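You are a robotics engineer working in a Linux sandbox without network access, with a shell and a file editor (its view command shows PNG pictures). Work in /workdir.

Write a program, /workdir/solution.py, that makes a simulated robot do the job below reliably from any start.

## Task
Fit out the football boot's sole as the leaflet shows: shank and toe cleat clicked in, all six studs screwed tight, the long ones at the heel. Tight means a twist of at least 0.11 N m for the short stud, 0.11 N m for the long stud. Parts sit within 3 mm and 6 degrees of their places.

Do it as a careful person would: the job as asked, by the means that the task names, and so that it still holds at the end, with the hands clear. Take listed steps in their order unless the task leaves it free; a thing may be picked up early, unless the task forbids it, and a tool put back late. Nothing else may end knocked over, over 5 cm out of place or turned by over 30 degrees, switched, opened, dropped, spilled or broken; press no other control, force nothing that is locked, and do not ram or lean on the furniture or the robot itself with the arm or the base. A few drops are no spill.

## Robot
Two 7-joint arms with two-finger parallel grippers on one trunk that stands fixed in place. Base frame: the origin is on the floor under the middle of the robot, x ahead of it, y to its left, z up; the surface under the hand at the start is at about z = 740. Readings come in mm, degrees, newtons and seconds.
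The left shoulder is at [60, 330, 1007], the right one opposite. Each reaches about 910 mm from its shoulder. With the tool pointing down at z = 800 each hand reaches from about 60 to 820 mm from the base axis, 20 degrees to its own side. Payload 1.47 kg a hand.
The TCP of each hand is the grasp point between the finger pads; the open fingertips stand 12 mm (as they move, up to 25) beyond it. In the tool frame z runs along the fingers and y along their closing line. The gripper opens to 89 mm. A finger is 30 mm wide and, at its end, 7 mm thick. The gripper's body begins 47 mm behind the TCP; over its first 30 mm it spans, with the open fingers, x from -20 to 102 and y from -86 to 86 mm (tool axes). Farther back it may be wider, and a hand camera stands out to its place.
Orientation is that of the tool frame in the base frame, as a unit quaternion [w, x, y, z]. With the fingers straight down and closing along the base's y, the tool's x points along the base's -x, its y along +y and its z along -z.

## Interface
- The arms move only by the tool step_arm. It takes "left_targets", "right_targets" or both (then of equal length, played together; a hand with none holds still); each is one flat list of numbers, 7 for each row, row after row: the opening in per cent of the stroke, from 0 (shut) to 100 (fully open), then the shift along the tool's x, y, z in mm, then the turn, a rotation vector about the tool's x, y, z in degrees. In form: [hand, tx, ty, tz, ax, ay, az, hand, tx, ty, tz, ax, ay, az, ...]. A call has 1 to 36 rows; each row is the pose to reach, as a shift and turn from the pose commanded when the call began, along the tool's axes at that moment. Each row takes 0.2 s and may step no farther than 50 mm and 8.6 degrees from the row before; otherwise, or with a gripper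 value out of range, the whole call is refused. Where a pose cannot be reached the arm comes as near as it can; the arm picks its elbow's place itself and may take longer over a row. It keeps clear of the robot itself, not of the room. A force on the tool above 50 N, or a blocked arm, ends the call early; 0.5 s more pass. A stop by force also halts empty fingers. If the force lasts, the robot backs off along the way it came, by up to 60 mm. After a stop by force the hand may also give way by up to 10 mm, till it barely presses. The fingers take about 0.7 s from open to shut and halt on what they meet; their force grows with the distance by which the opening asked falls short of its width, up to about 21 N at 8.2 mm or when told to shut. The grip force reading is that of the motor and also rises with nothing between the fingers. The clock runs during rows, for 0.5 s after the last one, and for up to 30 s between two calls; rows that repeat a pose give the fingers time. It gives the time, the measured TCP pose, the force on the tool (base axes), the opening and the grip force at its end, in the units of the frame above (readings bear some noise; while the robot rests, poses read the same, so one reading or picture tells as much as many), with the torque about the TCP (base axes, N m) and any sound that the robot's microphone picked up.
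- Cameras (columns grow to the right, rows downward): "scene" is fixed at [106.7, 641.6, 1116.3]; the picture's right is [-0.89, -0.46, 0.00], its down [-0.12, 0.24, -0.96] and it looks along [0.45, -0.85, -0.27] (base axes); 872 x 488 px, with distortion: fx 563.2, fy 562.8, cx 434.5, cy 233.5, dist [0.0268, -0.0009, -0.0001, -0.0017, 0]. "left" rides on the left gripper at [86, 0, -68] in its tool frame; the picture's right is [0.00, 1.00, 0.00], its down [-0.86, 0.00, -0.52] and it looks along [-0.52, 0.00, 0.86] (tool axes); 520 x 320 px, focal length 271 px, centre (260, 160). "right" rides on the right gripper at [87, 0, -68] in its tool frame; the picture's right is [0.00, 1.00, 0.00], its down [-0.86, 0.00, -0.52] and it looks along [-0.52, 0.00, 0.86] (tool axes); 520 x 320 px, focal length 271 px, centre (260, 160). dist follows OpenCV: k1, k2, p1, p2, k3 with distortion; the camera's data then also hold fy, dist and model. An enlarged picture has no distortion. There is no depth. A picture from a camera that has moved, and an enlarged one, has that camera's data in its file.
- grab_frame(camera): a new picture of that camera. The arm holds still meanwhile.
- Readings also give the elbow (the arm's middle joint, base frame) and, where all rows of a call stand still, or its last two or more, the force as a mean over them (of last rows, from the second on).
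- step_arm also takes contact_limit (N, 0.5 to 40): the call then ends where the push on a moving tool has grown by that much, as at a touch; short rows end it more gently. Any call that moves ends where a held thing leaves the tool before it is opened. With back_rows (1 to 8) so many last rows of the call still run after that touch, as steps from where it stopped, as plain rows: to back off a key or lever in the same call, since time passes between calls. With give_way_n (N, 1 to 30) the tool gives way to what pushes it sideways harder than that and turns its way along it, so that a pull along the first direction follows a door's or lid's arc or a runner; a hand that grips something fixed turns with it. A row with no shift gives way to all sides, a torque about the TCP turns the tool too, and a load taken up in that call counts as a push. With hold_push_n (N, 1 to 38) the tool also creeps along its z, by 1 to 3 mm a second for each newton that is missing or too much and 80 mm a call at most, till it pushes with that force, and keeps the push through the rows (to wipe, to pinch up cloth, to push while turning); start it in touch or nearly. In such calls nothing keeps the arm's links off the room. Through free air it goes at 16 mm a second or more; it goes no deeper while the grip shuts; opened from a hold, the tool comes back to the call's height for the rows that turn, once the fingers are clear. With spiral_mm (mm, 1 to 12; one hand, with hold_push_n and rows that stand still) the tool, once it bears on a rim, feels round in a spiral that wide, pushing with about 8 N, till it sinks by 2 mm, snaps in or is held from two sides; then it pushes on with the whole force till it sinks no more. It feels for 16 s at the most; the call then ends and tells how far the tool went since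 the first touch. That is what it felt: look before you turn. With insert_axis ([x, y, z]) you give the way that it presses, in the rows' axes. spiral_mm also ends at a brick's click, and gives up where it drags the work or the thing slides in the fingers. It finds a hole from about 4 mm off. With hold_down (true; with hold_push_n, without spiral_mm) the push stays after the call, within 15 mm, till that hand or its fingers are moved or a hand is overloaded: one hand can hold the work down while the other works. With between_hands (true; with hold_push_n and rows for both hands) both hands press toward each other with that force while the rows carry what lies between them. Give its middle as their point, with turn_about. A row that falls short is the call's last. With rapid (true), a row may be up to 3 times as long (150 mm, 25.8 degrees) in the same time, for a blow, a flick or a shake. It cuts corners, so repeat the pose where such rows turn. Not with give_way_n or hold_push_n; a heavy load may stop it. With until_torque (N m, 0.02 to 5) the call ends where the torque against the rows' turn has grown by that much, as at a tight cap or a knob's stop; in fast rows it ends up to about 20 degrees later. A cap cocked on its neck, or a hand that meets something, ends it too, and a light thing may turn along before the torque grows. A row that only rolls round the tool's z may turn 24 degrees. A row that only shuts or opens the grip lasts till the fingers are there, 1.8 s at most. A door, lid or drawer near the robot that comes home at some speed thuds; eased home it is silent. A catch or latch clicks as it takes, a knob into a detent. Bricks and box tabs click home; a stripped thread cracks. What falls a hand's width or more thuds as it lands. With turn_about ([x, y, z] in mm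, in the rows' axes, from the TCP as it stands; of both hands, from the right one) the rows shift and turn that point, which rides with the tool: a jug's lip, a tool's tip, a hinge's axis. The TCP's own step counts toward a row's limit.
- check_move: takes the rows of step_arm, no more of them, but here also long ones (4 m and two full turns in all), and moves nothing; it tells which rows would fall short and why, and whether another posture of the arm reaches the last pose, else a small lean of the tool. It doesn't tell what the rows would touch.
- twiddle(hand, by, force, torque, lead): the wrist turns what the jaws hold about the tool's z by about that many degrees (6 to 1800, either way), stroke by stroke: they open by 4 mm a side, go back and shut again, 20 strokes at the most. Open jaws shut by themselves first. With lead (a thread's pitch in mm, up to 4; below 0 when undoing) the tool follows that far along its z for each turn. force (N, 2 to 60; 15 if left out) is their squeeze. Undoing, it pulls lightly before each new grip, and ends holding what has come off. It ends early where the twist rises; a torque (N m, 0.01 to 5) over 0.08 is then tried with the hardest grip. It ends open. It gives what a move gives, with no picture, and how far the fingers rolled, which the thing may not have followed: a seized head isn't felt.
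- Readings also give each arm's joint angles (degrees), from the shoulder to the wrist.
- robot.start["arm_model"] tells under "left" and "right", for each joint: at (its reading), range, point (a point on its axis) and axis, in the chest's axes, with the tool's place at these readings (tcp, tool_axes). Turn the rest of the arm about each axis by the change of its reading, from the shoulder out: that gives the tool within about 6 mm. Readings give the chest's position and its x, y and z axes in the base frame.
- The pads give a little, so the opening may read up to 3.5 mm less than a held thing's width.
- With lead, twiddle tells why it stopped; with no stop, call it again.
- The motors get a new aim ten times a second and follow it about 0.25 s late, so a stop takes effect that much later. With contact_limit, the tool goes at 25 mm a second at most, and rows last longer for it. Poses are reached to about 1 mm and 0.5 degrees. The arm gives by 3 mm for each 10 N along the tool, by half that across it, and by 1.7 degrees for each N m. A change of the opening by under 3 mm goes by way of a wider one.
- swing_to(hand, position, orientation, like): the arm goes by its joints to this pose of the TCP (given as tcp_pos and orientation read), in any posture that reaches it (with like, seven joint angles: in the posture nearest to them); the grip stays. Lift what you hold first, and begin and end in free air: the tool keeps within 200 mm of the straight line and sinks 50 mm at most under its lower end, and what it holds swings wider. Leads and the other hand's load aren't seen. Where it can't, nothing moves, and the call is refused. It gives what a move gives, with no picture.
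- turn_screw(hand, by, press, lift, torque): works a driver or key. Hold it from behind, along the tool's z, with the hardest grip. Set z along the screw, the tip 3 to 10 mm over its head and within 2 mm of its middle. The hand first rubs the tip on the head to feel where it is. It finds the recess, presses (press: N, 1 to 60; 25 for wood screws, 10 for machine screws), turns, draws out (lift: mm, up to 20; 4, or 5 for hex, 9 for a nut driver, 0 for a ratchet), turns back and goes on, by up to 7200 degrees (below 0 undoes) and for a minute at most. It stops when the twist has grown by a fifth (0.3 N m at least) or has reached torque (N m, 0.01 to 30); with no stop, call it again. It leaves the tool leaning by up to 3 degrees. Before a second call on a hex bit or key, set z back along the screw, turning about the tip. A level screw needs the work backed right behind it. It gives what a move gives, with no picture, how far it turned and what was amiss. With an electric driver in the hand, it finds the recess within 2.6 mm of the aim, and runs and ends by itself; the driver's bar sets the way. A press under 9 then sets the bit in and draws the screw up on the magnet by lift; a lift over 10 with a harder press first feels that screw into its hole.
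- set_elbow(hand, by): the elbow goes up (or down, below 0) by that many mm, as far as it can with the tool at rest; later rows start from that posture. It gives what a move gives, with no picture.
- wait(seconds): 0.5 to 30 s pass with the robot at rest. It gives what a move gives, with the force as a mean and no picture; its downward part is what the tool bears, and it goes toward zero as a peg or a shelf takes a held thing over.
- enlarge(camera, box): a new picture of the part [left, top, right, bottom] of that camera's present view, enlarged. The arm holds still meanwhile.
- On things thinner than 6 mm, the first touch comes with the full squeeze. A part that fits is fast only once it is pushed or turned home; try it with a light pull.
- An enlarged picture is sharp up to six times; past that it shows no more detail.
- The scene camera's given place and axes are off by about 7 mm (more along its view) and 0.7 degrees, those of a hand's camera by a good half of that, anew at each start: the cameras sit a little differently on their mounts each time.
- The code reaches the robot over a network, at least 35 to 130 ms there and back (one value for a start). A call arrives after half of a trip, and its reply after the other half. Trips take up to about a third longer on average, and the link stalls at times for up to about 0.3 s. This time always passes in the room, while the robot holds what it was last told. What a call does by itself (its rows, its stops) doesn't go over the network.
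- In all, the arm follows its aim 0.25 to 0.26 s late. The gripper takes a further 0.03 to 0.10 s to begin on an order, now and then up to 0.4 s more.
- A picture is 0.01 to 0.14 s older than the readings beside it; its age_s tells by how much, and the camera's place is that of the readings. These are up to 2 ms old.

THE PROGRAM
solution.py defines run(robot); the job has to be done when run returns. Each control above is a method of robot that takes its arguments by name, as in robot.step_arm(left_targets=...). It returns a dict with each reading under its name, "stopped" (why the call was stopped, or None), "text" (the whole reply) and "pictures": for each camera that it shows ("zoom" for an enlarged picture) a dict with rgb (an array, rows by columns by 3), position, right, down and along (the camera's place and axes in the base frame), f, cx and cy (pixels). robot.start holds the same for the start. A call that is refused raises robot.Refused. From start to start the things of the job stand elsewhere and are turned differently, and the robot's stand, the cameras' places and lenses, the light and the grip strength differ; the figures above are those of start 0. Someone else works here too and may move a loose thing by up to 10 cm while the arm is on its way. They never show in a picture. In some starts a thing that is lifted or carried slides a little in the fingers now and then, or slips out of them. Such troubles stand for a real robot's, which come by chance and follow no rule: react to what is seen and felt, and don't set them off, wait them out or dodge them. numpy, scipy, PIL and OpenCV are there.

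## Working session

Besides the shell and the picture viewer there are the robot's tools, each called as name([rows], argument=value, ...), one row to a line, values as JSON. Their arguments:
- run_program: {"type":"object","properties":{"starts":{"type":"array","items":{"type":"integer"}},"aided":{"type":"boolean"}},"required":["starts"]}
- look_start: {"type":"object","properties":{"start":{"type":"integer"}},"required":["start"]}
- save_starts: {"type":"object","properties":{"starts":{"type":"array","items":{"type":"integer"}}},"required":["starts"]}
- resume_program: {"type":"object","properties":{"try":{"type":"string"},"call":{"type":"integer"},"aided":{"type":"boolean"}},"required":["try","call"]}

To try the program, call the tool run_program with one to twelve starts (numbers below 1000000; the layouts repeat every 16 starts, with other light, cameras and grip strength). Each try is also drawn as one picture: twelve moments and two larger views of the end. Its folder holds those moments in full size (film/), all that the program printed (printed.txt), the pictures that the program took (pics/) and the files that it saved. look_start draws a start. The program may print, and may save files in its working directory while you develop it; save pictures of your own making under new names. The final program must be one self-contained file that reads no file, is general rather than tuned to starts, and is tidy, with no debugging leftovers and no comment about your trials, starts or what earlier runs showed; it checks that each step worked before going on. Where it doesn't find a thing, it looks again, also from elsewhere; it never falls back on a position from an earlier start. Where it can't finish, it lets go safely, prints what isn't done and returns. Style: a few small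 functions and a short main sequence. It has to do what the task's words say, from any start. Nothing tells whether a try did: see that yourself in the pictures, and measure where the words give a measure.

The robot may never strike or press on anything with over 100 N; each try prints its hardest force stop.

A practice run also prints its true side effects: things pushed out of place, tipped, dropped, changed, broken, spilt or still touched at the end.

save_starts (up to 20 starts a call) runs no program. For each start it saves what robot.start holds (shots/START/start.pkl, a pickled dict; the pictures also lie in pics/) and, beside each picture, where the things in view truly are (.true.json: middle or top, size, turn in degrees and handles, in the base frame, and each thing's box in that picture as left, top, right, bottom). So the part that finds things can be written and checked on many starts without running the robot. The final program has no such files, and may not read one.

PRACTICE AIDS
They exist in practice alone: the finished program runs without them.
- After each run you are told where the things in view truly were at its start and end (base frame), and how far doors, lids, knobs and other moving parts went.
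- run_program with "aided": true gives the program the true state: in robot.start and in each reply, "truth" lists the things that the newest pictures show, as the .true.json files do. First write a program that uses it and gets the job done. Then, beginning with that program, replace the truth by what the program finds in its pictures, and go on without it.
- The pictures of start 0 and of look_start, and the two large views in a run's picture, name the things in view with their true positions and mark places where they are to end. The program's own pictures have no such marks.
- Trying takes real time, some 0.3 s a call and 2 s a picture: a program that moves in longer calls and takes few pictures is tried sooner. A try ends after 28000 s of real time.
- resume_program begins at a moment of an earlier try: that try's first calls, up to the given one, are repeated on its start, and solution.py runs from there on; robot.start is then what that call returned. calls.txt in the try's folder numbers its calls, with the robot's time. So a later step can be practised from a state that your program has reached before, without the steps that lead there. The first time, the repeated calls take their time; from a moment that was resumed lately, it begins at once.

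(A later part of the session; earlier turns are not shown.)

```bash
cd /workdir && cat dev/src/a_*.py dev/src/b_*.py dev/src/c_*.py
```

```text
"""Fit out a football boot's sole: shank, toe cleat, two rails, heel bridge and six studs.

Lengths are in mm and angles in degrees. A pose is a 4 x 4 matrix in the base frame.
"""
import itertools
import re
from contextlib import suppress
from dataclasses import dataclass
from functools import lru_cache
from operator import itemgetter

import cv2
import numpy as np
from scipy.ndimage import map_coordinates
from scipy.optimize import least_squares, minimize
from scipy.spatial import ConvexHull
from scipy.spatial.transform import Rotation

X, Y, Z = np.eye(3)
first = itemgetter(0)


class Failed(Exception):
    """A step did not work."""


# ---------------------------------------------------------------- poses

def turn(vector):
    pose = np.eye(4)
    pose[:3, :3] = Rotation.from_rotvec(vector, degrees=True).as_matrix()
    return pose


def shift(vector):
    pose = np.eye(4)
    pose[:3, 3] = vector
    return pose


def place(pose):
    return pose[:3, 3]


def rotvec(pose):
    return Rotation.from_matrix(pose[:3, :3]).as_rotvec(degrees=True)


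def inverse(pose):
    return np.linalg.inv(pose)


def apply(pose, points):
    return np.asarray(points) @ pose[:3, :3].T + pose[:3, 3]


def nudged(pose, change):
    """The pose shifted by change[:3] and turned about its origin by change[3:], in base axes."""
    return shift(place(pose) + change[:3]) @ turn(change[3:]) @ shift(-place(pose)) @ pose


def norm(vector):
    return np.linalg.norm(vector, axis=-1)


def heading(vector):
    return np.degrees(np.arctan2(vector[1], vector[0]))


def wrapped(angle):
    return (angle + 180) % 360 - 180


def tilt_of(axis):
    return np.degrees(np.arctan2(norm(axis[:2]), axis[2]))


def near(pose, other, distance, angle):
    return norm(place(pose) - place(other)) < distance and norm(rotvec(inverse(pose) @ other)) < angle


def pointing_down(yaw):
    return turn(Z * yaw) @ turn(Y * 180)


def lean_and_yaw(tool):
    """Splits a tool's orientation so that it equals turn(lean) @ pointing_down(yaw)."""
    axis = np.cross(-Z, tool[:3, 2])
    lean = axis / max(norm(axis), 1e-9) * tilt_of(-tool[:3, 2])
    return lean, heading(-(turn(-lean) @ tool)[:3, 0])


# ---------------------------------------------------------------- shapes

def ring(radius, z, half=(0, 0), sides=24):
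    """The corners of a level polygon; with half, of a rectangle with rounded corners."""
    angles = (np.arange(sides) + (0.5 if sides > 6 else 0)) * 2 * np.pi / sides
    rim = np.c_[np.cos(angles), np.sin(angles)]
    return np.c_[rim * radius + np.sign(rim) * half, np.full(sides, z)]


def prism(radius, low, high, half=(0, 0), sides=24):
    return np.vstack([ring(radius, low, half, sides), ring(radius, high, half, sides)])


def box(x, y, z):
    return np.array(list(itertools.product(x, y, z)), float)


def faces(corners):
    """The planes that bound the convex body with these corners."""
    return np.unique(ConvexHull(corners).equations.round(5), axis=0)


def column(corners, yaw=0):
    """The planes of an upright column that holds these corners. Heights over its top count double."""
    normals = np.vstack([apply(turn(Z * (yaw + 11.25)), ring(1, 0, sides=16)), 2 * Z])
    return np.c_[normals, -(corners @ normals.T).max(0)]


def outside(planes, points):
    """How far each point is out of a convex body (below 0 inside it)."""
    return (points @ planes[:, :-1].T + planes[:, -1]).max(-1)


def crosses(planes, points, eye):
    """Whether the line from each point to the eye passes through a convex body."""
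    before = points @ planes[:, :3].T + planes[:, 3]
    closing = before - (planes[:, :3] @ eye + planes[:, 3]) + 1e-12
    enter = np.where(closing > 0, before / closing, 0).max(-1, initial=0)
    leave = np.where(closing < 0, before / closing, 1).min(-1, initial=1)
    return enter < leave


def edge_samples(corners):
    """Rows of point, tangent, the two faces' normals and length, along a convex body's edges."""
    hull = ConvexHull(corners)
    for face, others in enumerate(hull.neighbors):
        for other in others[others > face]:
            normals = hull.equations[[face, other], :3]
            start, end = corners[np.intersect1d(*hull.simplices[[face, other]])]
            length = norm(end - start)
            count = int(np.ceil(length / 2))
            if normals[0] @ normals[1] < 0.9999 and length > 0.2:
                for share in (np.arange(count) + 0.5) / count:
                    yield [*(start + (end - start) * share), *(end - start) / length, *normals.ravel(), length / count]


class Solid:
    """Convex pieces whose edges can be matched in a picture."""

    def __init__(self, *pieces):
        self.corners = np.vstack(pieces)
        self.planes = [faces(piece) for piece in pieces]
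        samples = np.array([row for piece in pieces for row in edge_samples(piece)])
        self.points, self.tangents, self.normal_a, self.normal_b, self.lengths = np.split(samples, [3, 6, 9, 12], 1)
        self.sharp = (self.normal_a * self.normal_b).sum(1) < 0.75

    def edges_seen_from(self, eye, covers=()):
        """Points, tangents and lengths of the outlines and creases that nothing hides."""
        rays = eye - self.points
        front_a, front_b = (rays * self.normal_a).sum(1) > 0, (rays * self.normal_b).sum(1) > 0
        seen = np.flatnonzero((front_a != front_b) | (self.sharp & front_a))
        for planes in [*self.planes, *covers]:
            seen = seen[~crosses(planes + [0, 0, 0, 0.1], self.points[seen], eye)]
        return self.points[seen], self.tangents[seen], self.lengths[seen, 0]


# ---------------------------------------------------------------- the parts

class Kind:
    """A sort of part. Its origin is the point to grip, with x along it and z up as it is fitted."""

    def __init__(self, name, colour, pieces, grip_height, tilts, screws=False, clicks=False):
        self.name, self.colour, self.grip_height, self.tilts = name, colour, grip_height, tilts
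        self.screws, self.clicks, self.period = screws, clicks, 60 if screws else 180
        pieces = [piece - Z * grip_height for piece in pieces]
        self.corners = np.vstack(pieces)
        self.radius = norm(self.corners).max()
        self.marks = [piece for piece in pieces if np.ptp(piece[:, 2]) < 0.1]
        # A stud lies, and is gripped, where its hexagon shows corners.
        self.solid = Solid(*[apply(turn(Z * 30 * screws), piece) for piece in pieces])

    def resting(self, spot, yaw, tilt):
        """The pose in which it lies on this spot, rolled about its x by tilt."""
        roll = turn(X * tilt)
        return shift(spot - Z * apply(roll, self.corners)[:, 2].min()) @ turn(Z * yaw) @ roll


def strap(spacing):
    holes = [prism(6.2, 7.3, 7.35) + X * side * spacing / 2 for side in (-1, 1)]
    return [prism(10.5, 0, 7.3, (spacing / 2 + 0.1, 0)), *holes]


def insert(length, width, height, stripe):
    half = length / 2 - 3.5, width / 2 - 3.5
    return [np.vstack([prism(3.5, 0, height - 1.1, half), ring(2.4, height, half)]),
            box((4 - length / 2, length / 2 - 4), (-stripe / 2, stripe / 2), (height, height + 0.05))]


def stud(height, base):
    thread = [prism(2.3, z, z + 1.8, sides=12) for z in (0, 1.85, 3.7)]
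    return [*thread, prism(9.7, 5.5, 13.4, sides=6), np.vstack([ring(base, 13.4), ring(5.3, height)])]


SHANK = Kind("shank", "charcoal", insert(44, 15.6, 11.5, 8), 8.5, (0, 90, 180), clicks=True)
CLEAT = Kind("toe cleat", "red", insert(28, 11.8, 13, 4), 9, (0, 90, 180), clicks=True)
RAIL = Kind("forefoot rail", "orange", strap(48), 4.5, (0, 90))
BRIDGE = Kind("heel bridge", "blue", strap(41), 4.5, (0, 90))
SHORT_STUD = Kind("short stud", "silver", stud(18.9, 8.3), 9.5, (0, 39, 90, 180), screws=True)
LONG_STUD = Kind("long stud", "black", stud(22.8, 7.8), 9.5, (0, 39, 104.5, 180), screws=True)
KINDS = [SHANK, CLEAT, RAIL, BRIDGE, SHORT_STUD, LONG_STUD]
PITCH = 0.8
TIGHT = 0.15
LEAST_TURN = 1700


# ---------------------------------------------------------------- the boot on its stand
# Its origin is on the table under the middle of the four forefoot posts, with y towards the heel.

TABLE = 740
SOLE = 133
POSTS = np.array([[-24.5, -24], [24.5, -24], [-24.5, 24], [24.5, 24], [-18.7, 107], [22.3, 107]]) @ [X, Y] + Z * 136
STUD_SET, STUD_HOME = 139.6, 135.3
OUTLINE = np.array([[-2, -76], [20, -69], [36, -48], [46, -10], [47, 20], [37, 120], [25, 143], [2, 151],
                    [-21, 143], [-33, 120], [-45, 15], [-45, -10], [-39, -48], [-24, -69]])
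BOOT = np.array([[x, y, z] for x, y in OUTLINE for z in (0, SOLE)])
STAND = box((-48, 52), (-84, 166), (0, 8))
RACK = box((-70, 14), (-284, -124), (0, 16))
RACK_HOLES = box((-52, -4), (-250, -204, -158), (16,))
SCREWS = np.vstack([box((-28,), (-273, -135), (19,)), box((-34, 38), (-70, 152), (11,))])
SUPPORTS = [STAND, RACK, *[box((-4, 4), (-4, 4), (-16, -6)) + hole for hole in RACK_HOLES], BOOT]
FIXTURES = [STAND, RACK, BOOT, *[prism(6, -136, 4, sides=8) + post for post in POSTS],
            *[prism(5, -11, 1, sides=8) + screw for screw in SCREWS]]
LEAFLET = np.vstack([box((0, 250), (-210, 210), (0,)), box((193,), (-210, 210), (265,))])

# What the leaflet shows, in its order: each part with the place of its underside and its turn.
STEPS = [(SHANK, [1.85, 63, SOLE], 90), (CLEAT, [-1.85, -56.3, SOLE], 0),
         (RAIL, [24.5, 0, SOLE], 90), (RAIL, [-24.5, 0, SOLE], 90), (BRIDGE, [1.8, 107, SOLE], 0),
         *[(SHORT_STUD, [x, y, STUD_HOME], 0) for x, y, _ in POSTS[:4]],
         *[(LONG_STUD, [x, y, STUD_HOME], 0) for x, y, _ in POSTS[4:]]]


# ---------------------------------------------------------------- the gripper, in its tool frame

STROKE = 89
CAMERA_MOUNT = shift([86.5, 0, -68]) @ turn(Y * -31.13) @ turn(Z * 90)
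HOUSING = [((-20, 20), (-52, 52), (-77, -47)), ((-37, 37), (-52, 52), (-150, -77)), ((-62, -20), (-25, 25), (-115, -70)),
           ((65, 102), (-20, 20), (-95, -52)), ((37, 75), (-15, 15), (-140, -85)), ((-45, 45), (-45, 45), (-280, -150))]


def fingertip(gap):
    """How far the fingers reach beyond the TCP at this opening."""
    return np.sqrt(55 ** 2 - (gap / 2 - 9) ** 2) - 29.9


def fingers(gap):
    """The ranges in x, y and z of the boxes that make up both fingers."""
    tip = fingertip(gap)
    return [((-width, width), (side * (gap / 2 + inner), side * (gap / 2 + outer)), (tip - high, tip - low))
            for side in (-1, 1)
            for width, inner, outer, low, high in ((15, 0, 7, 0, 50), (11, 7, 13, 11, 60), (15, 0, 42, 48, 100))]


def skin(boxes, step):
    """Points all over the faces of these boxes."""
    points = []
    for ranges in boxes:
        grid = box(*[np.linspace(low, high, int(abs(high - low) / step) + 2) for low, high in ranges])
        points.append(grid[np.isclose(grid[:, :, None], ranges).any((1, 2))])
    return np.vstack(points)


@lru_cache
def finger_skin(gap):
    boxes = fingers(gap)
    return np.vstack([skin(boxes[0::3] + boxes[1::3], 6), skin(boxes[2::3], 15)])


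HOUSING_SKIN = skin(HOUSING, 20)


# ---------------------------------------------------------------- pictures

class View:
    """A hand camera's picture, with the tool's pose and the camera's mount at that moment."""

    def __init__(self, picture, tool, mount, gap):
        self.rgb, self.tool, self.mount = picture["rgb"], tool, mount
        self.focal, self.centre = picture["f"], np.array([picture["cx"], picture["cy"]])
        self.fingers = [apply(tool, box(*ranges)) for ranges in fingers(gap)]
        self.covers = [faces(corners) for corners in self.fingers]
        self.light = cv2.GaussianBlur(np.log(self.rgb.astype(np.float32) + 8), (0, 0), 1.0)
        self.tint = self.light[..., [0, 2]] - self.light[..., [1]]
        self.fields = {}

    @property
    def camera(self):
        return self.tool @ self.mount

    def pixels(self, points):
        local = apply(inverse(self.camera), points)
        return self.centre + self.focal * local[..., :2] / np.maximum(local[..., 2:], 1)

    def on_level(self, pixels, z):
        """Where the rays through these pixels meet the level z."""
        camera = self.camera
        rays = (np.asarray(pixels) - self.centre) / self.focal @ camera[:3, :2].T + camera[:3, 2]
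        return place(camera) + rays * (z - camera[2, 3]) / np.minimum(rays[..., 2:], -1e-3)

    def pixels_per_mm(self, point):
        return self.focal / apply(inverse(self.camera), point)[2]

    def sample(self, image, points):
        """An image's values where these points appear; 0 for those out of view."""
        columns, rows = np.moveaxis(self.pixels(points), -1, 0)
        return map_coordinates(image, [rows, columns], order=0)

    def silhouette(self, bodies):
        mask = np.zeros(self.rgb.shape[:2], np.uint8)
        for corners in bodies:
            cv2.fillConvexPoly(mask, cv2.convexHull(self.pixels(corners).round().astype(np.int32)), 1)
        return mask > 0

    def slopes(self):
        """Per pixel and colour, the gradient as a complex number, with changes of tint stressed."""
        light = self.light + 1.5 * (self.light - self.light.mean(2, keepdims=True))
        return np.gradient(light, axis=1) + 1j * np.gradient(light, axis=0)

    def edge_field(self, blur):
        """Per pixel, the direction of the sharp edge nearby as a doubled angle, and its strength up to about 1."""
        if not self.fields:
            slopes = self.slopes()
            steep = norm(slopes) / np.sqrt(3)
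            sharp = np.maximum(steep - norm(smoothed(slopes, 2.5)) / np.sqrt(3), 0).astype(np.float32)
            crest = sharp ** 2 / (cv2.dilate(sharp, np.ones((3, 3))) ** 2 + 0.008 ** 2)
            self.fields[0] = (crest * (slopes ** 2).mean(2) / (steep ** 2 + 1e-9)).astype(np.complex64)
        blur = round(max(blur, 0.75) * 4) / 4
        if blur not in self.fields:
            field = smoothed(self.fields[0], blur) * np.float32(np.hypot(1, blur / 0.65))
            self.fields[blur] = 1.2 * field / np.sqrt(abs(field) ** 2 + 0.5)
        return self.fields[blur]

    def colours(self, table_tint):
        """Masks of the pixels that have each colour, judged against the table's own tint."""
        red, blue = np.moveaxis(self.tint - table_tint, -1, 0)
        shade = np.percentile(self.light.mean(2), 75) - self.light.mean(2)
        grey = (abs(red + 0.03) < 0.17) & (abs(blue - 0.08) < 0.2)
        return {"table": (np.hypot(red, blue) < 0.045) & (shade < 0.9), "silver": grey & (shade < 0.85),
                "charcoal": grey & (shade > 0.4), "black": grey & (shade > 0.85),
                "orange": (red > 0.22) & (blue < -0.2), "red": (red > 0.3) & (blue > -0.15),
                "blue": (red < -0.22) & (blue > 0.36)}

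    def knots(self, allowed, least):
        """The pixels round which edges run in all directions, as they do on a small part, clearest first."""
        slopes = self.slopes()
        squares = slopes ** 2 / np.sqrt(abs(slopes) ** 2 + 0.04 ** 2).mean(2, keepdims=True) ** 2
        strength = cv2.GaussianBlur(abs(squares).mean(2), (0, 0), 5.5) - abs(smoothed(squares.mean(2), 5.5))
        rows, columns = np.nonzero((strength == cv2.dilate(strength, np.ones((11, 11)))) & (strength > least) & allowed)
        return np.c_[columns, rows][np.argsort(-strength[rows, columns])]


def share(mask, size):
    """Per pixel, how much of the square round it lies in the mask."""
    return cv2.blur(mask.astype(np.float32), (size, size))


def smoothed(field, blur):
    return cv2.GaussianBlur(field.real, (0, 0), blur) + 1j * cv2.GaussianBlur(field.imag, (0, 0), blur)


def visible_edges(solid, pose, view):
    return solid.edges_seen_from(apply(inverse(pose), place(view.camera)), [planes @ pose for planes in view.covers])


def template(edges, pose, view):
    """The edges' pixels, and weights that sum the edge field there to a score from 0 to 1."""
    points, tangents, lengths = edges
    pixels = view.pixels(apply(pose, points))
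    along = (view.pixels(apply(pose, points + tangents)) - pixels) @ [1, 1j]
    weights = -np.conj(along ** 2) / (abs(along) + 1e-9) * lengths
    return pixels, weights / (abs(weights).sum() + 40 * view.pixels_per_mm(place(pose)))


def search(solid, poses, view, offsets):
    """Score and pose of the best match among these offsets, for each of these poses."""
    field = view.edge_field(0.6 * view.pixels_per_mm(place(poses[0])))
    height, width = field.shape
    field = np.pad(field, ((height, height), (width, width))).ravel()
    for pose in poses:
        pixels, weights = template(visible_edges(solid, pose, view), pose, view)
        moves = view.pixels(place(pose) + offsets) - view.pixels(place(pose))
        starts, steps = (np.rint(array).astype(int) @ [1, 3 * width] for array in (pixels + [width, height], moves))
        scores = (field.take(starts + steps[:, None], mode="clip") @ weights.astype(np.complex64)).real
        yield scores.max(), shift(offsets[scores.argmax()]) @ pose


def refine(solid, pose, view, freedoms):
    """Score and pose of the best match nearby; each freedom is one step of shift and turn."""
    for blur in (0.55, 0.25):
        edges = visible_edges(solid, pose, view)
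        field = view.edge_field(blur * view.pixels_per_mm(place(pose)))

        def misfit(amounts):
            pixels, weights = template(edges, nudged(pose, amounts @ freedoms), view)
            return -(map_coordinates(field, pixels.T[::-1], order=1) @ weights).real

        simplex = np.vstack([np.zeros(len(freedoms)), np.eye(len(freedoms)) * blur * 1.5])
        best = minimize(misfit, simplex[0], method="Nelder-Mead",
                        options={"initial_simplex": simplex, "xatol": 0.03, "fatol": 2e-3})
        pose = nudged(pose, best.x @ freedoms)
    return -best.fun, pose


def best_fit(solid, poses, view, offsets, freedoms):
    """Score and pose of the best match near any of these poses."""
    found = sorted(search(solid, poses, view, offsets), key=first, reverse=True)
    return max((refine(solid, pose, view, freedoms) for _, pose in found[:4]), key=first)


def grid(span, across=X, along=Y):
    """Offsets up to span in the plane of two directions, 1 mm apart."""
    steps = box(range(-span, span + 1), range(-span, span + 1), (0,))
    return steps[norm(steps) <= span, :2] @ [across, along]
```

```bash
cd /workdir && cat dev/src/d_*.py dev/src/e_*.py dev/src/f_*.py
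```

```text
# ---------------------------------------------------------------- the arms

CRUISE = TABLE + 220
REACH = 649


def backed(tool, height):
    """The tool's pose raised by this height, without a shift along the line on which the fingers shut."""
    way = Z - tool[2, 1] * tool[:3, 1]
    return shift(way * height / way[2]) @ tool


class Arm:
    """One arm with its gripper and its camera."""

    def __init__(self, robot, side):
        self.robot, self.side, self.sign = robot, side, 1 if side == "left" else -1
        self.shoulder = np.array([60, 330 * self.sign, 1007])
        self.mount, self.table_tint, self.opening = CAMERA_MOUNT, None, STROKE
        self.parking = shift([486, 529 * self.sign, 1050]) @ pointing_down(205 * self.sign)
        self.other, self.last_grasp, self.missed = None, None, []
        self.read(robot.start)

    def read(self, reply):
        """Takes in the readings. The tool's pose scatters round the pose that was aimed at."""
        self.reply, self.gap = reply, reply[f"{self.side}_finger_gap"]
        self.tool = self.aimed = shift(reply[f"{self.side}_tcp_pos"])
        self.tool[:3, :3] = Rotation.from_quat(np.roll(reply[f"{self.side}_orientation"], -1)).as_matrix()
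        return reply["stopped"]

    def call(self, control, **arguments):
        try:
            return getattr(self.robot, control)(**arguments)
        except self.robot.Refused as refusal:
            raise Failed(f"{control} was refused: {refusal}") from refusal

    def bearing(self, point):
        return heading(point - self.shoulder)

    def wrist_roll(self, tool):
        """About how far the last joint is from the middle of its range."""
        return wrapped(lean_and_yaw(tool)[1] - self.bearing(place(tool)) - 180)

    def stretch(self, tool):
        """How far the wrist is from the shoulder at this pose."""
        wrist = place(tool) - 247 * tool[:3, 2] - self.shoulder
        along = wrist @ tool[:3, 2]
        return np.hypot(along, norm(wrist - along * tool[:3, 2]) - 76)

    def strain(self, tool):
        """What it costs to hold this pose: more when stretched, folded, tilted, twisted or across; inf out of reach."""
        low, high = sorted(self.stretch(shift(Z * rise) @ tool) for rise in (0, max(CRUISE - tool[2, 3], 60)))
        roll = abs(self.wrist_roll(tool))
        if high > REACH - 5 or low < 150 or roll > 150:
            return np.inf
        return (max(high + 50 - REACH, 0) / 15 + max(260 - low, 0) / 40 + max(roll - 100, 0) / 25 + roll / 500
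                + tilt_of(-tool[:3, 2]) / 15 + max(-self.sign * tool[1, 3], 0) / 150
                + 6 * sum(near(backed(tool, pose[2, 3] - tool[2, 3]), pose, 50, 15) for pose in self.missed))

    def path_to(self, goal, step):
        """Poses on the straight way to the goal, turning the way that the wrist's range allows."""
        (lean, yaw), (last_lean, last_yaw) = lean_and_yaw(self.aimed), lean_and_yaw(goal)
        start, way, swing = place(self.aimed), place(goal) - place(self.aimed), wrapped(last_yaw - yaw)
        if abs(swing) > 20:
            joint = self.sign * self.reply[f"{self.side}_joint angles"][6]
            swing = (self.wrist_roll(goal) - joint - wrapped(self.wrist_roll(self.aimed) - joint)
                     + self.bearing(place(goal)) - self.bearing(start))
        count = int(max(norm(way) / step, (abs(swing) + norm(last_lean - lean)) / 8)) + 1
        return [shift(start + way * part) @ turn(lean + (last_lean - lean) * part) @ pointing_down(yaw + swing * part)
                for part in np.arange(1, count + 1) / count]

    def follow(self, poses, **options):
        """Plays these poses as one call, and tells why it stopped, if it did."""
        rows = [[100 * self.opening / STROKE, *place(step), *rotvec(step)] for step in inverse(self.aimed) @ poses]
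        stopped = self.read(self.call("step_arm", **{f"{self.side}_targets": np.ravel(rows).tolist()}, **options))
        if not (stopped or options) and near(self.tool, poses[-1], 6, 3):
            self.aimed = poses[-1]
        return stopped

    def go(self, goal, step=45):
        for _ in range(2):
            path = self.path_to(goal, step)
            for start in range(0, len(path), 20):
                leg = path[start:start + 20]
                if self.follow(leg + leg[-1:]):
                    raise Failed(f"the {self.side} arm was stopped: {self.reply['stopped']}")
            if not near(self.tool, goal, 6, 3):
                self.follow([self.aimed] * 4)
                self.aimed = self.tool
            if near(self.tool, goal, 6, 3):
                return
        self.missed.append(goal)
        raise Failed(f"the {self.side} arm fell short")

    def settle(self, goal):
        """Goes to the goal, and takes the mean of a few arrivals' scatter out of the aim."""
        self.go(goal, 20)
        for count in (1.2, 2.2, 3.2):
            error = np.r_[place(self.tool) - place(goal), rotvec(self.tool @ inverse(goal))]
            self.aimed = nudged(goal, error / count)
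            self.go(goal)

    def feel(self, goal, force, step):
        """Creeps towards the goal, and tells whether something stopped it."""
        return self.follow(self.path_to(goal, step) + [goal], contact_limit=force)

    def rise(self, height, step=45):
        if height > 2:
            self.go(backed(self.aimed, height), step)

    def travel(self, goal, opening):
        """Goes to the goal over the top of everything on the table, with the other arm out of the way."""
        if goal is not self.parking:
            self.other.park()
        far = not near(self.tool, goal, 20, 15)
        self.rise(far * (CRUISE - self.aimed[2, 3]))
        self.opening = min(opening, STROKE)
        if far and goal[2, 3] < CRUISE:
            self.go(backed(goal, CRUISE - goal[2, 3]))
        self.go(goal)

    @property
    def parked(self):
        return near(self.tool, self.parking, 20, 15)

    def park(self):
        """Takes the arm aside, into a posture with all joints far from their ends."""
        if self.parked:
            return
        with suppress(Failed):
            self.travel(self.parking, self.opening)
        if self.tool[2, 3] > CRUISE - 25:
            orientation = np.roll(Rotation.from_matrix(self.parking[:3, :3]).as_quat(), 1)
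            with suppress(Failed):
                self.read(self.call("swing_to", hand=self.side, position=place(self.parking).tolist(),
                                    orientation=orientation.tolist(), like=[-25, 0, 0, 100, 0, 80, 0]))

    def grip(self, opening):
        self.opening = min(opening, STROKE)
        self.follow([self.aimed] * 3)

    def holds_something(self):
        return self.opening == 0 and self.gap > 4

    def heard(self, sound):
        return bool(re.search(f"heard:.*{sound}", self.reply["text"]))

    def picture(self):
        return View(self.call("grab_frame", camera=self.side)["pictures"][self.side], self.tool, self.mount, self.gap)

    def close_up(self, points):
        """An enlarged picture of the room that these points span."""
        wide = View(self.robot.start["pictures"][self.side], self.tool, self.mount, self.gap)
        pixels = np.clip(wide.pixels(points), 0, wide.rgb.shape[1::-1])
        if np.ptp(pixels, axis=0).min() < 12:
            raise Failed("the place is out of the camera's view")
        reply = self.call("enlarge", camera=self.side, box=[round(float(edge)) for edge in (*pixels.min(0), *pixels.max(0))])
        return View(reply["pictures"]["zoom"], self.tool, self.mount, self.gap)

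    def close_up_round(self, point, radius):
        return self.close_up(point + ring(max(radius, 30), 0) @ (self.tool @ self.mount)[:3, :3].T)

    def aim(self, target, roll, distance, lean=0):
        """Brings the camera to this distance from the target, leaning outwards as far as it must to get there."""
        bearing = self.bearing(target)
        sight = place(CAMERA_MOUNT) + distance * apply(turn(Y * -27), Z)
        for angle in range(lean, 45, 4):
            tool = turn(Z * bearing) @ turn(Y * -angle) @ pointing_down(180 + self.sign * roll)
            tool = shift(target - apply(tool, sight)) @ tool
            tool[2, 3] = max(tool[2, 3], CRUISE)
            if 170 < self.stretch(tool) < REACH - 20:
                return self.travel(tool, STROKE)
        raise Failed("that view is out of reach")


# ---------------------------------------------------------------- finding the boot, and how the cameras sit

def brass_spots(view, level):
    """The middles, in pixels, of the brass patches that are the size of a post at this level."""
    light = view.light.mean(2)
    red, blue = np.moveaxis(view.tint - np.median(view.tint[light >= np.percentile(light, 85)], axis=0), -1, 0)
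    brass = cv2.morphologyEx(((blue < -0.3) & (red > -0.05) & (red < 0.5)).astype(np.uint8), cv2.MORPH_CLOSE, np.ones((3, 3)))
    for contour in cv2.findContours(brass, cv2.RETR_EXTERNAL, cv2.CHAIN_APPROX_NONE)[0]:
        moments = cv2.moments(cv2.convexHull(contour))
        if moments["m00"] > 12 and contour.min() > 0 and (contour < np.subtract(light.shape[::-1], 1)).all():
            middle = np.array([moments["m10"], moments["m01"]]) / moments["m00"]
            if 50 < (moments["m00"] + len(contour)) / view.pixels_per_mm(view.on_level(middle, level)) ** 2 < 280:
                yield middle


def match_posts(view):
    """The boot's rough pose, the posts seen and their pixels; None unless five or more show."""
    level = TABLE + POSTS[0, 2]
    pixels = np.array(list(brass_spots(view, level))).reshape(-1, 2)
    spots, matches = view.on_level(pixels, level), []
    for (toe, heel), (front, back) in itertools.product(itertools.permutations(spots, 2), (POSTS[[0, 5]], POSTS[[1, 4]])):
        if abs(norm(heel - toe) / norm(back - front) - 1) < 0.12:
            boot = shift((toe + heel) / 2) @ turn(Z * (heading(heel - toe) - heading(back - front))) @ shift(-(front + back) / 2)
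            gaps = norm(apply(boot, POSTS)[:, None] - spots)
            seen = gaps.min(1) < 10
            if seen.sum() >= 5:
                matches.append((np.minimum(gaps.min(1), 10).sum(), boot, POSTS[seen], pixels[gaps.argmin(1)[seen]]))
    return min(matches, key=first)[1:] if matches else None


def find_boot(arms):
    for (x, y), arm in itertools.product([(520, 0), (620, 0), (420, 0), (520, 200), (520, -200)], arms):
        with suppress(Failed):
            arm.aim(np.array([x, y, TABLE + SOLE]), -60, 300)
            match = match_posts(arm.picture())
            if match:
                return match[0]
    raise Failed("the boot was not found")


def sightings_of_posts(arm, boot):
    """Views of the posts from five sides, each with the posts and their pixels."""
    middle, sightings = apply(boot, POSTS[[0, 5]].mean(0)), []
    for roll, lean in ((-130, 0), (-70, 25), (0, 0), (50, 0), (110, 25), (25, 15), (-40, 10), (-100, 10)):
        with suppress(Failed):
            arm.aim(middle, roll, 200, lean)
            view = arm.close_up(apply(boot, box((-48, 48), (-48, 130), (SOLE,))))
            match = match_posts(view)
            if match:
                sightings.append((view, *match[1:]))
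        if len(sightings) == 5:
            break
    if len(sightings) < 3:
        raise Failed(f"the {arm.side} camera could not be calibrated")
    return sightings


def calibrate(arms, rough):
    """Fits the boot's pose and both cameras' mounts to the posts, and returns the boot's pose."""
    sightings = [sightings_of_posts(arm, rough) for arm in arms]
    spread = np.array([4, 4, 7, 0.4, 0.4, 0.4] * 2 + [50, 50, 1, 20])

    def boot_for(changes):
        return shift(changes[12:15]) @ rough @ turn(Z * changes[15])

    def misfits(changes):
        errors = [0.15 * changes / spread]
        for arm, seen, change in zip(arms, sightings, changes[:12].reshape(2, 6)):
            arm.mount = CAMERA_MOUNT @ shift(change[:3]) @ turn(change[3:])
            for view, posts, pixels in seen:
                view.mount, posts = arm.mount, apply(boot_for(changes), posts)
                errors.append((view.pixels(posts) - pixels).ravel() / view.pixels_per_mm(posts[0]))
        return np.concatenate(errors)

    best = least_squares(misfits, np.zeros(16), loss="soft_l1", f_scale=0.25).x
    if np.median(abs(misfits(best))) > 0.6:
        raise Failed("the views of the boot disagree")
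    return boot_for(best)


# ---------------------------------------------------------------- what lies on the table

CELL = 4
ON_THE_LEVEL = np.diag([1, 1, 1, 4, 4, 4])[[0, 1, 5]]
ANY_WAY = np.diag([1, 1, 1, 4, 4, 4])
GOOD_MATCH, FAIR_MATCH = 0.42, 0.36


@dataclass(eq=False)
class Part:
    kind: Kind
    pose: np.ndarray
    score: float = 0

    @property
    def corners(self):
        return apply(self.pose, self.kind.corners)

    @property
    def tilt(self):
        return tilt_of(self.pose[:3, 2])


class Bench:
    """The boot, the leaflet, the bare table and the parts, as last seen."""

    def __init__(self, boot):
        self.boot, self.level = boot, boot[2, 3]
        self.loose, self.fitted, self.tried_grasps = [], [], []
        self.leaflet = []
        self.cells = place(boot) + box(range(-360, 360, CELL), range(-500, 600, CELL), (0,)).reshape(720 // CELL, -1, 3)
        self.bare = np.zeros(self.cells.shape[:2], bool)
        self.supports = [(column(body)[:-1] @ inverse(boot), self.level + body[:, 2].max()) for body in SUPPORTS]

    def level_under(self, point):
        return [self.level, *[level for planes, level in self.supports if outside(planes, point) < 0]][-1]

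    def levels_along(self, view, point, span):
        """The places on the camera's ray through this point where a part could rest."""
        pixel = view.pixels(point)
        levels = {level for planes, level in self.supports if outside(planes, view.on_level(pixel, level + 8)) < span / 2}
        return [view.on_level(pixel, level + 8) - Z * 8 for level in {self.level, *levels} if abs(level + 8 - point[2]) < 40]

    def obstacles(self, but=None):
        """The planes of everything that the gripper must keep off."""
        parts = [part for part in self.loose + self.fitted if part is not but]
        return [np.array([[0, 0, 2, -2 * self.level]]), *self.leaflet,
                *[column(body) @ inverse(self.boot) for body in FIXTURES],
                *[column(part.corners, heading(part.pose[:3, 0])) for part in parts]]

    def missing(self):
        """The kinds of which fewer have been found than the leaflet shows."""
        known = [part.kind for part in self.loose + self.fitted]
        return [kind for kind in KINDS if known.count(kind) < [step[0] for step in STEPS].count(kind)]

    def loose_ones(self, kind):
        return [part for part in self.loose if part.kind is kind]

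    def note(self, part):
        self.loose = [other for other in self.loose if norm(place(other.pose) - place(part.pose)) > 12] + [part]

    def find_leaflet(self):
        """Puts the leaflet where the bare table behind the boot ends along a line of its width."""
        strip = box((-16, -6, 10, 30), range(-200, 201, 20), (0,))
        places = place(self.boot) + box(range(80, 280, CELL), range(-260, 340, 10), (0,))
        found = []
        for yaw in range(-14, 15, 2):
            cells = (places[:, None] + apply(turn(Z * yaw), strip) - self.cells[0, 0]) / CELL
            scores = map_coordinates(self.bare * 1.0, [cells[..., 0], cells[..., 1]], order=0) @ -np.sign(strip[:, 0])
            found.append((scores.max() * 2 / len(strip), shift(places[scores.argmax()]) @ turn(Z * yaw)))
        score, pose = max(found, key=first)
        self.leaflet = [faces(apply(pose, LEAFLET))] if score > 0.4 else []

    def open_spots(self, arms, point):
        """A few roomy places on the table, not too far from the point, that both arms reach."""
        room = cv2.distanceTransform(np.pad(self.bare, 1).astype(np.uint8), cv2.DIST_L2, 5)[1:-1, 1:-1] * CELL
        cells, room = self.cells[::5, ::5].reshape(-1, 3), room[::5, ::5].ravel()
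        for part in self.loose:
            room = np.minimum(room, norm(cells - place(part.pose)) - part.kind.radius)
        costs = (np.maximum(75 - room, 0) * 8 + norm(cells - point) / 4
                 + np.maximum(130 - outside(self.supports[-1][0], cells), 0) * 3
                 + sum(np.maximum(norm((cells - arm.shoulder)[:, :2]) - 620, 0) * 3 for arm in arms))
        costs[room < 30] = np.inf
        spots = []
        while len(spots) < 3 and costs.min() < np.inf:
            spots.append(cells[costs.argmin()])
            costs[norm(cells - spots[-1]) < 70] = np.inf
        return spots


def colour_match(view, colours, part):
    """The share of the part's outline that has its colour, or lacks it where a stripe or a hole should show."""
    facing = apply(inverse(part.pose), place(view.camera))[2] > 10
    marks = view.silhouette([apply(part.pose, mark) for mark in part.kind.marks if facing])
    inside = view.silhouette([part.corners]) & ~view.silhouette(view.fingers)
    return (colours[part.kind.colour] != marks)[inside].sum() / (inside.sum() + 1)


def identify(bench, arm, kinds, point, span):
    """The part of one of these kinds that a close look shows within span of the point, or None."""
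    view = arm.close_up_round(point, max(kind.radius for kind in kinds) + span * 0.7)
    colours, found = view.colours(arm.table_tint), []
    for kind, spot in itertools.product(kinds, bench.levels_along(view, point, span)):
        height = spot[2] - bench.level
        for tilt in kind.tilts:
            period = 360 if tilt % 180 else kind.period
            poses = [kind.resting(spot, yaw, tilt) for yaw in np.arange(0, period, 85 / kind.radius)]
            score, pose = best_fit(kind.solid, poses, view, grid(span), ANY_WAY if height > SOLE / 2 else ON_THE_LEVEL)
            part = Part(kind, pose, score)
            colour = colour_match(view, colours, part)
            if score > GOOD_MATCH and colour > 0.7 and abs(bench.level_under(place(pose)) - spot[2]) < 1:
                found.append((score + 0.25 * colour - 0.015 * height - 0.04 * (tilt > 0), part))
    return max(found, key=first)[1] if found else None


def scan(bench, arm, least=0.45):
    """Takes a wide picture, notes the bare table in it and looks closely at whatever may be a missing part."""
    view = arm.picture()
    hidden = view.silhouette([*view.fingers, apply(bench.boot, BOOT)])
    stands = view.silhouette([apply(bench.boot, body) for body in (STAND, RACK)])
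    if arm.table_tint is None:
        around = view.silhouette([apply(bench.boot, box((-130, 110), (-120, 300), (0,)))])
        arm.table_tint = np.median(view.tint[around & ~hidden & ~stands], axis=0)
    colours = view.colours(arm.table_tint)
    table = cv2.morphologyEx(colours.pop("table").astype(np.uint8), cv2.MORPH_OPEN, np.ones((7, 7))) > 0
    bench.bare |= view.sample((table & ~hidden & ~stands).astype(np.uint8), bench.cells) > 0
    sole = view.silhouette([apply(bench.boot, BOOT[1::2])]) & ~view.silhouette(view.fingers)
    posts = view.silhouette([apply(bench.boot, prism(6, -3, 4) + post) for post in POSTS])
    clear = share(hidden & ~sole | posts, 9) < 0.01
    grounded = share((table | stands) & ~hidden | sole, 51) > 0.35
    vivid = {name: share(colours[name], 11) for name in ("orange", "red", "blue")}
    for column, row in view.knots(clear & grounded & (share(sum(colours.values()) > 0, 11) > 0.6), least):
        known = view.silhouette([part.corners for part in bench.loose + bench.fitted])
        hues = [name for name, shares in vivid.items() if shares[row, column] > 0.15]
        kinds = [kind for kind in bench.missing() if (kind.colour in hues if hues else kind.colour not in vivid)]
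        point = view.on_level([column, row], bench.level + 8 + SOLE * sole[row, column])
        if kinds and share(known, 7)[row, column] < 0.01 and view.pixels_per_mm(point) > 0.5:
            part = identify(bench, arm, kinds, point, round(max(kind.radius for kind in kinds) / 2 + 11))
            if part:
                bench.note(part)


def viewpoints(bench, arms, round_number):
    """Arm, target and wrist roll of views that cover the table; they differ from round to round."""
    spread, twist = 1 + round_number % 3 * 0.3, (0, 70, -70)[round_number % 3]
    return [(arm, place(bench.boot) + [x, 40 + arm.sign * y * spread, 0], np.clip(roll + twist, -130, 130))
            for arm in arms for x, y, roll in ((90, 0, 50), (90, 250, 0), (-110, 250, -60), (-120, 0, -120))]


def survey(bench, arms):
    for arm, target, roll in viewpoints(bench, arms, 0):
        with suppress(Failed):
            arm.aim(target, roll, 340)
            scan(bench, arm)
    bench.find_leaflet()


def hunt(bench, arms, kind, last_seen):
    """Looks round, from where a part was last seen outwards, and tells whether one of this kind is then known."""
    below = np.array([*last_seen[:2], bench.level])
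    views = [(0.45, (min(arms, key=lambda arm: norm(below - arm.shoulder) - 200 * arm.other.parked), below, 0))]
    for number, least in enumerate((0.45, 0.38, 0.32)):
        views += [(least, view) for view in sorted(viewpoints(bench, arms, number), key=lambda view: norm(view[1] - below))]
    for least, (arm, target, roll) in views:
        with suppress(Failed):
            arm.aim(target, roll, 340)
            scan(bench, arm, least)
        if bench.loose_ones(kind):
            return True
    return False
```

```bash
cd /workdir && cat dev/src/g_*.py dev/src/h_*.py
```

```text
# ---------------------------------------------------------------- choosing how to move a part

PITCHES = (0, -10, 10, -20, 20, -30, 30, -39, 39)


@dataclass
class Move:
    """An arm takes a part at the tool pose grasp, and puts it at the pose target."""
    arm: Arm
    part: Part
    grasp: np.ndarray
    width: float
    opening: float
    target: np.ndarray
    cost: float

    @property
    def held(self):
        return inverse(self.grasp) @ self.part.pose

    @property
    def release(self):
        return self.target @ inverse(self.held)


def crowding(obstacles, tool, width, opening):
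    """What it costs to have the gripper this near to things as it shuts or opens; inf if it would touch them."""
    fingers_at = apply(tool, np.vstack([finger_skin(round(width)), finger_skin(round(opening))]))
    housing_at = apply(tool, HOUSING_SKIN)
    room = np.inf
    for planes in obstacles:
        if outside(planes, place(tool) - Z * 100) < 300:
            room = min(room, outside(planes, fingers_at).min(), outside(planes, housing_at).min() - 6)
            if room < 1.2:
                return np.inf
    return max(4 - room, 0)


def square_frames(part):
    """Poses at the part's middle whose y axes are the lines along which fingers shut squarely on it."""
    if part.tilt < 20:
        return [part.pose @ turn(Z * yaw) for yaw in range(0, 360, part.kind.period)]
    return [shift(place(part.pose)) @ turn(Z * (heading(part.pose[:3, 0]) + yaw)) for yaw in (90, 270)]


def any_frames(part):
    """The same, and others that turn the part in the fingers or lean sideways."""
    turns = range(0, 360, 15 if part.kind.screws else 90)
    return [square_frames(part)[0] @ turn(Z * yaw) @ turn(X * roll) for yaw in turns for roll in (0, -8, 8, -16, 16)]


def grasps(bench, arms, part, frames):
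    """Cost, arm, tool pose and width of the ways to shut the fingers on the part, cheapest first."""
    options = []
    for frame, pitch, arm in itertools.product(frames, PITCHES, arms):
        across = apply(inverse(frame), part.corners)[:, 1]
        width = np.ptp(across)
        middle = frame @ turn(Y * (180 + pitch)) @ shift([0, across.min() + width / 2, -fingertip(width)])
        cost = arm.strain(middle) + abs(frame[2, 1]) * 10 + 0.5 * (not near(arm.tool, middle, 120, 15))
        cost += 3 * sum(near(middle, tried, 25, 14) for tried in bench.tried_grasps)
        if cost < np.inf:
            options += [(cost + abs(aside) / 8 + abs(depth - 3.5) / 6 + 1.5 * (depth < 3), arm, middle @ shift([aside, 0, depth]), width)
                        for aside in (0, -4, 4, -8, 8, -11, 11) for depth in (2, 3, 4.5, 6, 7.5)]
    return sorted(options, key=first)


def best_move(bench, arms, part, frames, targets, surcharge=lambda target: 0):
    """The cheapest way to take the part and put it at one of the targets, or None."""
    obstacles, best, tries = bench.obstacles(but=part), None, 0
    for cost, arm, grasp, width in grasps(bench, arms, part, frames):
        if best and (cost > best.cost or tries > 40):
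            break
        extra, opening = min((crowding(obstacles, grasp, width, width + margin) + 8 / margin, width + margin) for margin in (14, 7))
        if extra == np.inf:
            continue
        tries += bool(best)
        tools = [target @ inverse(part.pose) @ grasp for target in targets]
        for strain, index in sorted((arm.strain(tool), index) for index, tool in enumerate(tools)):
            total = cost + extra + strain
            if total >= (best.cost if best else np.inf):
                break
            total += crowding(obstacles, tools[index], width, width + 5)
            if total < (best.cost if best else np.inf):
                total += surcharge(index)
            if total < (best.cost if best else np.inf):
                best = Move(arm, part, grasp, width, opening, targets[index], total)
    return best


def direct_move(bench, arms, part, goal):
    """A move straight to the part's place on the sole, or None."""
    if part.tilt < 60:
        turns = range(0, 360, 30 if part.kind.screws else 180)
        return best_move(bench, arms, part, square_frames(part), [goal @ turn(Z * yaw) for yaw in turns])


def relay_move(bench, arms, part, goal):
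    """A move to an open spot from where the part is easier to take, more upright if that can be done; or None."""
    kind, spots = part.kind, bench.open_spots(arms, place(part.pose))
    side = 1 if part.pose[2, 1] > 0 else -1
    raised = 112 if part.tilt > 130 else 41 if kind.screws else 24
    choices = [(square_frames(part), raised, gap) for gap in (0, 6, 12) if part.tilt > 60]
    for frames, tilt, gap in choices + [(any_frames(part), part.tilt, 0)]:
        targets = [kind.resting(spot + Z * gap, yaw, side * tilt) for spot in spots for yaw in range(0, 360, 30)]

        @lru_cache
        def cost_from_there(index):
            if tilt > 60 or tilt == raised and not kind.screws:
                return 0
            onward = direct_move(bench, arms, Part(kind, targets[index]), goal)
            return onward.cost if onward else 30

        move = best_move(bench, arms, part, frames, targets, cost_from_there)
        if move:
            return move


# ---------------------------------------------------------------- handling the parts

HOVER = 60
ATTEMPTS = 16


def plan(bench, arms, kind, goal):
    """The cheapest move that brings a part of this kind to the goal, or else nearer to that."""
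    for planner in (direct_move, relay_move):
        moves = list(filter(None, (planner(bench, arms, part, goal) for part in bench.loose_ones(kind))))
        if moves:
            return min(moves, key=lambda move: move.cost)
    bench.loose = [part for part in bench.loose if part.kind is not kind]
    raise Failed(f"the fingers cannot get at the {kind.name}")


def look_for(bench, arm, kind, pose):
    """Notes how the part that should be about at this pose lies now."""
    part = identify(bench, arm, [kind], place(pose), 15)
    if not part:
        raise Failed(f"the {kind.name} is not where it was expected")
    bench.note(part)
    return part


def approach(bench, arms, kind, goal):
    """Brings a hand over a part, and returns a move that rests on a fresh look from there."""
    move = plan(bench, arms, kind, goal)
    for _ in range(4):
        move.arm.travel(backed(move.grasp, HOVER), move.opening)
        bench.loose.remove(move.part)
        part = look_for(bench, move.arm, kind, move.part.pose)
        move = plan(bench, arms, kind, goal)
        if move.part is part and near(move.arm.tool, backed(move.grasp, HOVER), 20, 15):
            return move
    raise Failed(f"the looks at the {kind.name} disagree")


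def pick_up(bench, move):
    """Takes the part and lifts it, gently at first in case it is fast."""
    arm = move.arm
    arm.travel(backed(move.grasp, HOVER), move.opening)
    arm.settle(backed(move.grasp, 24))
    bench.loose.remove(move.part)
    bench.tried_grasps.append(move.grasp)
    if arm.feel(move.grasp, 4, 3):
        raise Failed(f"the fingers met something over the {move.part.kind.name}")
    arm.aimed = move.grasp
    arm.grip(0)
    arm.last_grasp = move.grasp = move.grasp @ shift(place(inverse(move.grasp) @ arm.tool) * [1, 0, 1])
    if abs(arm.gap - move.width) > 3.5 or arm.feel(backed(arm.aimed, 12), 15, 3):
        arm.grip(move.opening)
        raise Failed(f"the {move.part.kind.name} did not come up")
    arm.rise(HOVER - 12, 15)


def pose_in_hand(move):
    """How the part sits in the fingers now: it may have slid, tipped or rolled between the pads."""
    arm, kind = move.arm, move.part.kind
    if not arm.holds_something():
        raise Failed(f"the {kind.name} slipped out")
    rolled = turn(Z * 30 * (kind.screws and abs(arm.gap - move.width) > 1.6))
    pose, (x, y, z) = arm.tool @ move.held @ rolled, arm.tool[:3, :3].T
    view = arm.close_up_round(place(pose), kind.radius + 12)
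    poses = [nudged(pose, np.r_[z * depth, y * pitch]) for depth in range(-9, 10, 3) for pitch in range(-24, 25, 8)]
    freedoms = np.array([np.r_[x, 0, 0, 0], np.r_[z, 0, 0, 0], np.r_[0, 0, 0, 4 * y]])
    score, seen = best_fit(kind.solid, poses, view, np.arange(-12, 13)[:, None] * x, freedoms)
    across = norm(view.pixels(place(seen)) - view.pixels(place(pose))) / view.pixels_per_mm(place(pose))
    slid = across > 2.2 or norm(rotvec(seen @ inverse(pose))) > (8 if kind.screws else 4)
    return inverse(arm.tool) @ seen @ inverse(rolled) if score > FAIR_MATCH and slid else move.held


def lower(arm, tool, force):
    """Creeps down to this pose of the tool, or a little past it, until something bears."""
    arm.settle(shift(Z * 12) @ tool)
    arm.feel(shift(Z * -8) @ tool, force, 1)


def let_go(arm):
    arm.grip(arm.gap + 5)
    arm.rise(HOVER, 15)


def put_down(arm, tool):
    arm.travel(shift(Z * 22) @ tool, 0)
    lower(arm, tool, 3)
    let_go(arm)


def put_in(bench, move):
    """Sets the held part on the sole, and feels it into place unless it has plainly gone home."""
    arm, kind = move.arm, move.part.kind
    arm.travel(shift(Z * 22) @ move.release, 0)
    tool = move.target @ inverse(pose_in_hand(move))
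    cost = arm.strain(tool) + crowding(bench.obstacles(), shift(Z) @ tool, move.width, move.width + 5)
    if cost == np.inf and not near(tool, move.release, 3, 4):
        raise Failed(f"the {kind.name} has moved too far in the fingers")
    lower(arm, tool, 6)
    home = arm.heard("snap") if kind.clicks else not kind.screws and arm.tool[2, 3] < tool[2, 3] + 2.5
    if not home and arm.holds_something():
        arm.follow([arm.aimed] * 3, hold_push_n=10, spiral_mm=4, insert_axis=(-arm.tool[2, :3]).tolist())
        home = not kind.clicks or arm.heard("snap") or arm.tool[2, 3] < tool[2, 3] + 0.5
    let_go(arm)
    if not home:
        raise Failed(f"the {kind.name} did not go in")


def on_the_sole(arm, kind, *places):
    """The part that a close look shows at one of these poses, or None."""
    view = arm.close_up_round(place(places[0]), kind.radius + 10)
    for pose in places:
        poses = [pose @ turn(Z * yaw) for yaw in (range(0, 60, 8) if kind.screws else (-4, 0, 4))]
        score, seen = best_fit(kind.solid, poses, view, grid(6), ON_THE_LEVEL)
        if score > GOOD_MATCH and norm(place(seen) - place(pose)) < 1.6:
            return Part(kind, shift(place(pose) - place(seen)) @ seen, score)


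def bring(bench, arms, kind, goal):
    """Moves a part once. Returns it if it is then at the goal, and None if it was put down to be taken anew."""
    move = approach(bench, arms, kind, goal)
    pick_up(bench, move)
    if norm(place(move.target) - place(goal)) > 1:
        put_down(move.arm, move.release)
        look_for(bench, move.arm, kind, move.target)
        return None
    put_in(bench, move)
    part = on_the_sole(move.arm, kind, goal)
    if not part:
        raise Failed(f"the {kind.name} does not sit in its place")
    return part


def tighten(arms, stud, home):
    """Screws a stud down, and tells whether it came to withstand the torque."""
    def grasp_at(yaw):
        return shift(place(home) + Z * (0.8 + fingertip(17))) @ pointing_down(yaw)

    grasps_round = [(arm, grasp_at(heading(stud.pose[:3, 0]) + yaw)) for arm in arms for yaw in range(0, 360, 60)]
    arm, tool = min(grasps_round, key=lambda grasp: grasp[0].strain(grasp[1]) + 3 * grasp[0].parked)
    arm.travel(backed(tool, HOVER), 26)
    turned = stops = 0
    for _ in range(6):
        arm.settle(tool)
        stopped = arm.read(arm.call("twiddle", hand=arm.side, by=540, lead=PITCH, torque=TIGHT))
        if stopped and "rose to the torque" not in stopped:
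            arm.grip(32)
            raise Failed(f"the fingers lost the {stud.kind.name}")
        turned, stops = turned + arm.reply["fingers rolled"], stops + 1 if stopped else 0
        tool = grasp_at(lean_and_yaw(arm.tool)[1])
        if stops > (turned < LEAST_TURN):
            break
    arm.rise(HOVER, 15)
    if stops and turned < LEAST_TURN and not on_the_sole(arm, stud.kind, home):
        raise Failed(f"the {stud.kind.name} jammed before it was down")
    if stops:
        stud.pose = shift(place(home)) @ turn(Z * lean_and_yaw(tool)[1])
    return stops > 0


def stand_back(arms):
    """Puts back what a hand still holds and takes both arms aside. Returns where the work was broken off."""
    arm = min(arms, key=lambda arm: arm.parked)
    if arm.holds_something():
        arm.park()
        with suppress(Failed):
            put_down(arm, arm.last_grasp)
    broken_off = place(arm.tool)
    for arm in arms:
        arm.park()
    return broken_off


def already_there(bench, arms, kind, home, goal):
    """The part if a look shows it in its place after all, else None. One that has to click is taken anew."""
    arm = min(arms, key=lambda arm: norm(place(goal) - arm.shoulder))
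    with suppress(Failed):
        arm.aim(place(goal), 0, 170)
        part = on_the_sole(arm, kind, goal, home)
        if not (part and kind.clicks):
            return part
        bench.note(part)
    return None


def do_step(bench, arms, kind, spot, yaw):
    """Fits one part and returns it, looking and trying anew after each mishap."""
    home = bench.boot @ shift(spot + Z * kind.grip_height) @ turn(Z * yaw)
    goal = shift(Z * (STUD_SET - STUD_HOME) * kind.screws) @ home
    part, last_seen, bench.tried_grasps = None, place(goal), []
    for _ in range(ATTEMPTS):
        if not part and kind in bench.missing() and not hunt(bench, arms, kind, last_seen):
            raise Failed(f"no {kind.name} was found")
        try:
            part = part or bring(bench, arms, kind, goal)
            if part and (not kind.screws or tighten(arms, part, home)):
                return part
            if part:
                bench.note(part)
            part = None
        except Failed as trouble:
            print(f"Trying again: {trouble}.")
            last_seen = stand_back(arms)
            part = already_there(bench, arms, kind, home, goal)
    raise Failed(f"the {kind.name} could not be fitted")


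def run(robot):
    arms = left, right = Arm(robot, "left"), Arm(robot, "right")
    left.other, right.other = right, left
    to_do = list(STEPS)
    try:
        bench = Bench(calibrate(arms, find_boot(arms)))
        survey(bench, arms)
        while to_do:
            bench.fitted.append(do_step(bench, arms, *to_do[0]))
            to_do.pop(0)
    except Failed as trouble:
        print(f"Stopped, as {trouble}. Not done: {', '.join(kind.name for kind, *_ in to_do)}.")
    stand_back(arms)
```

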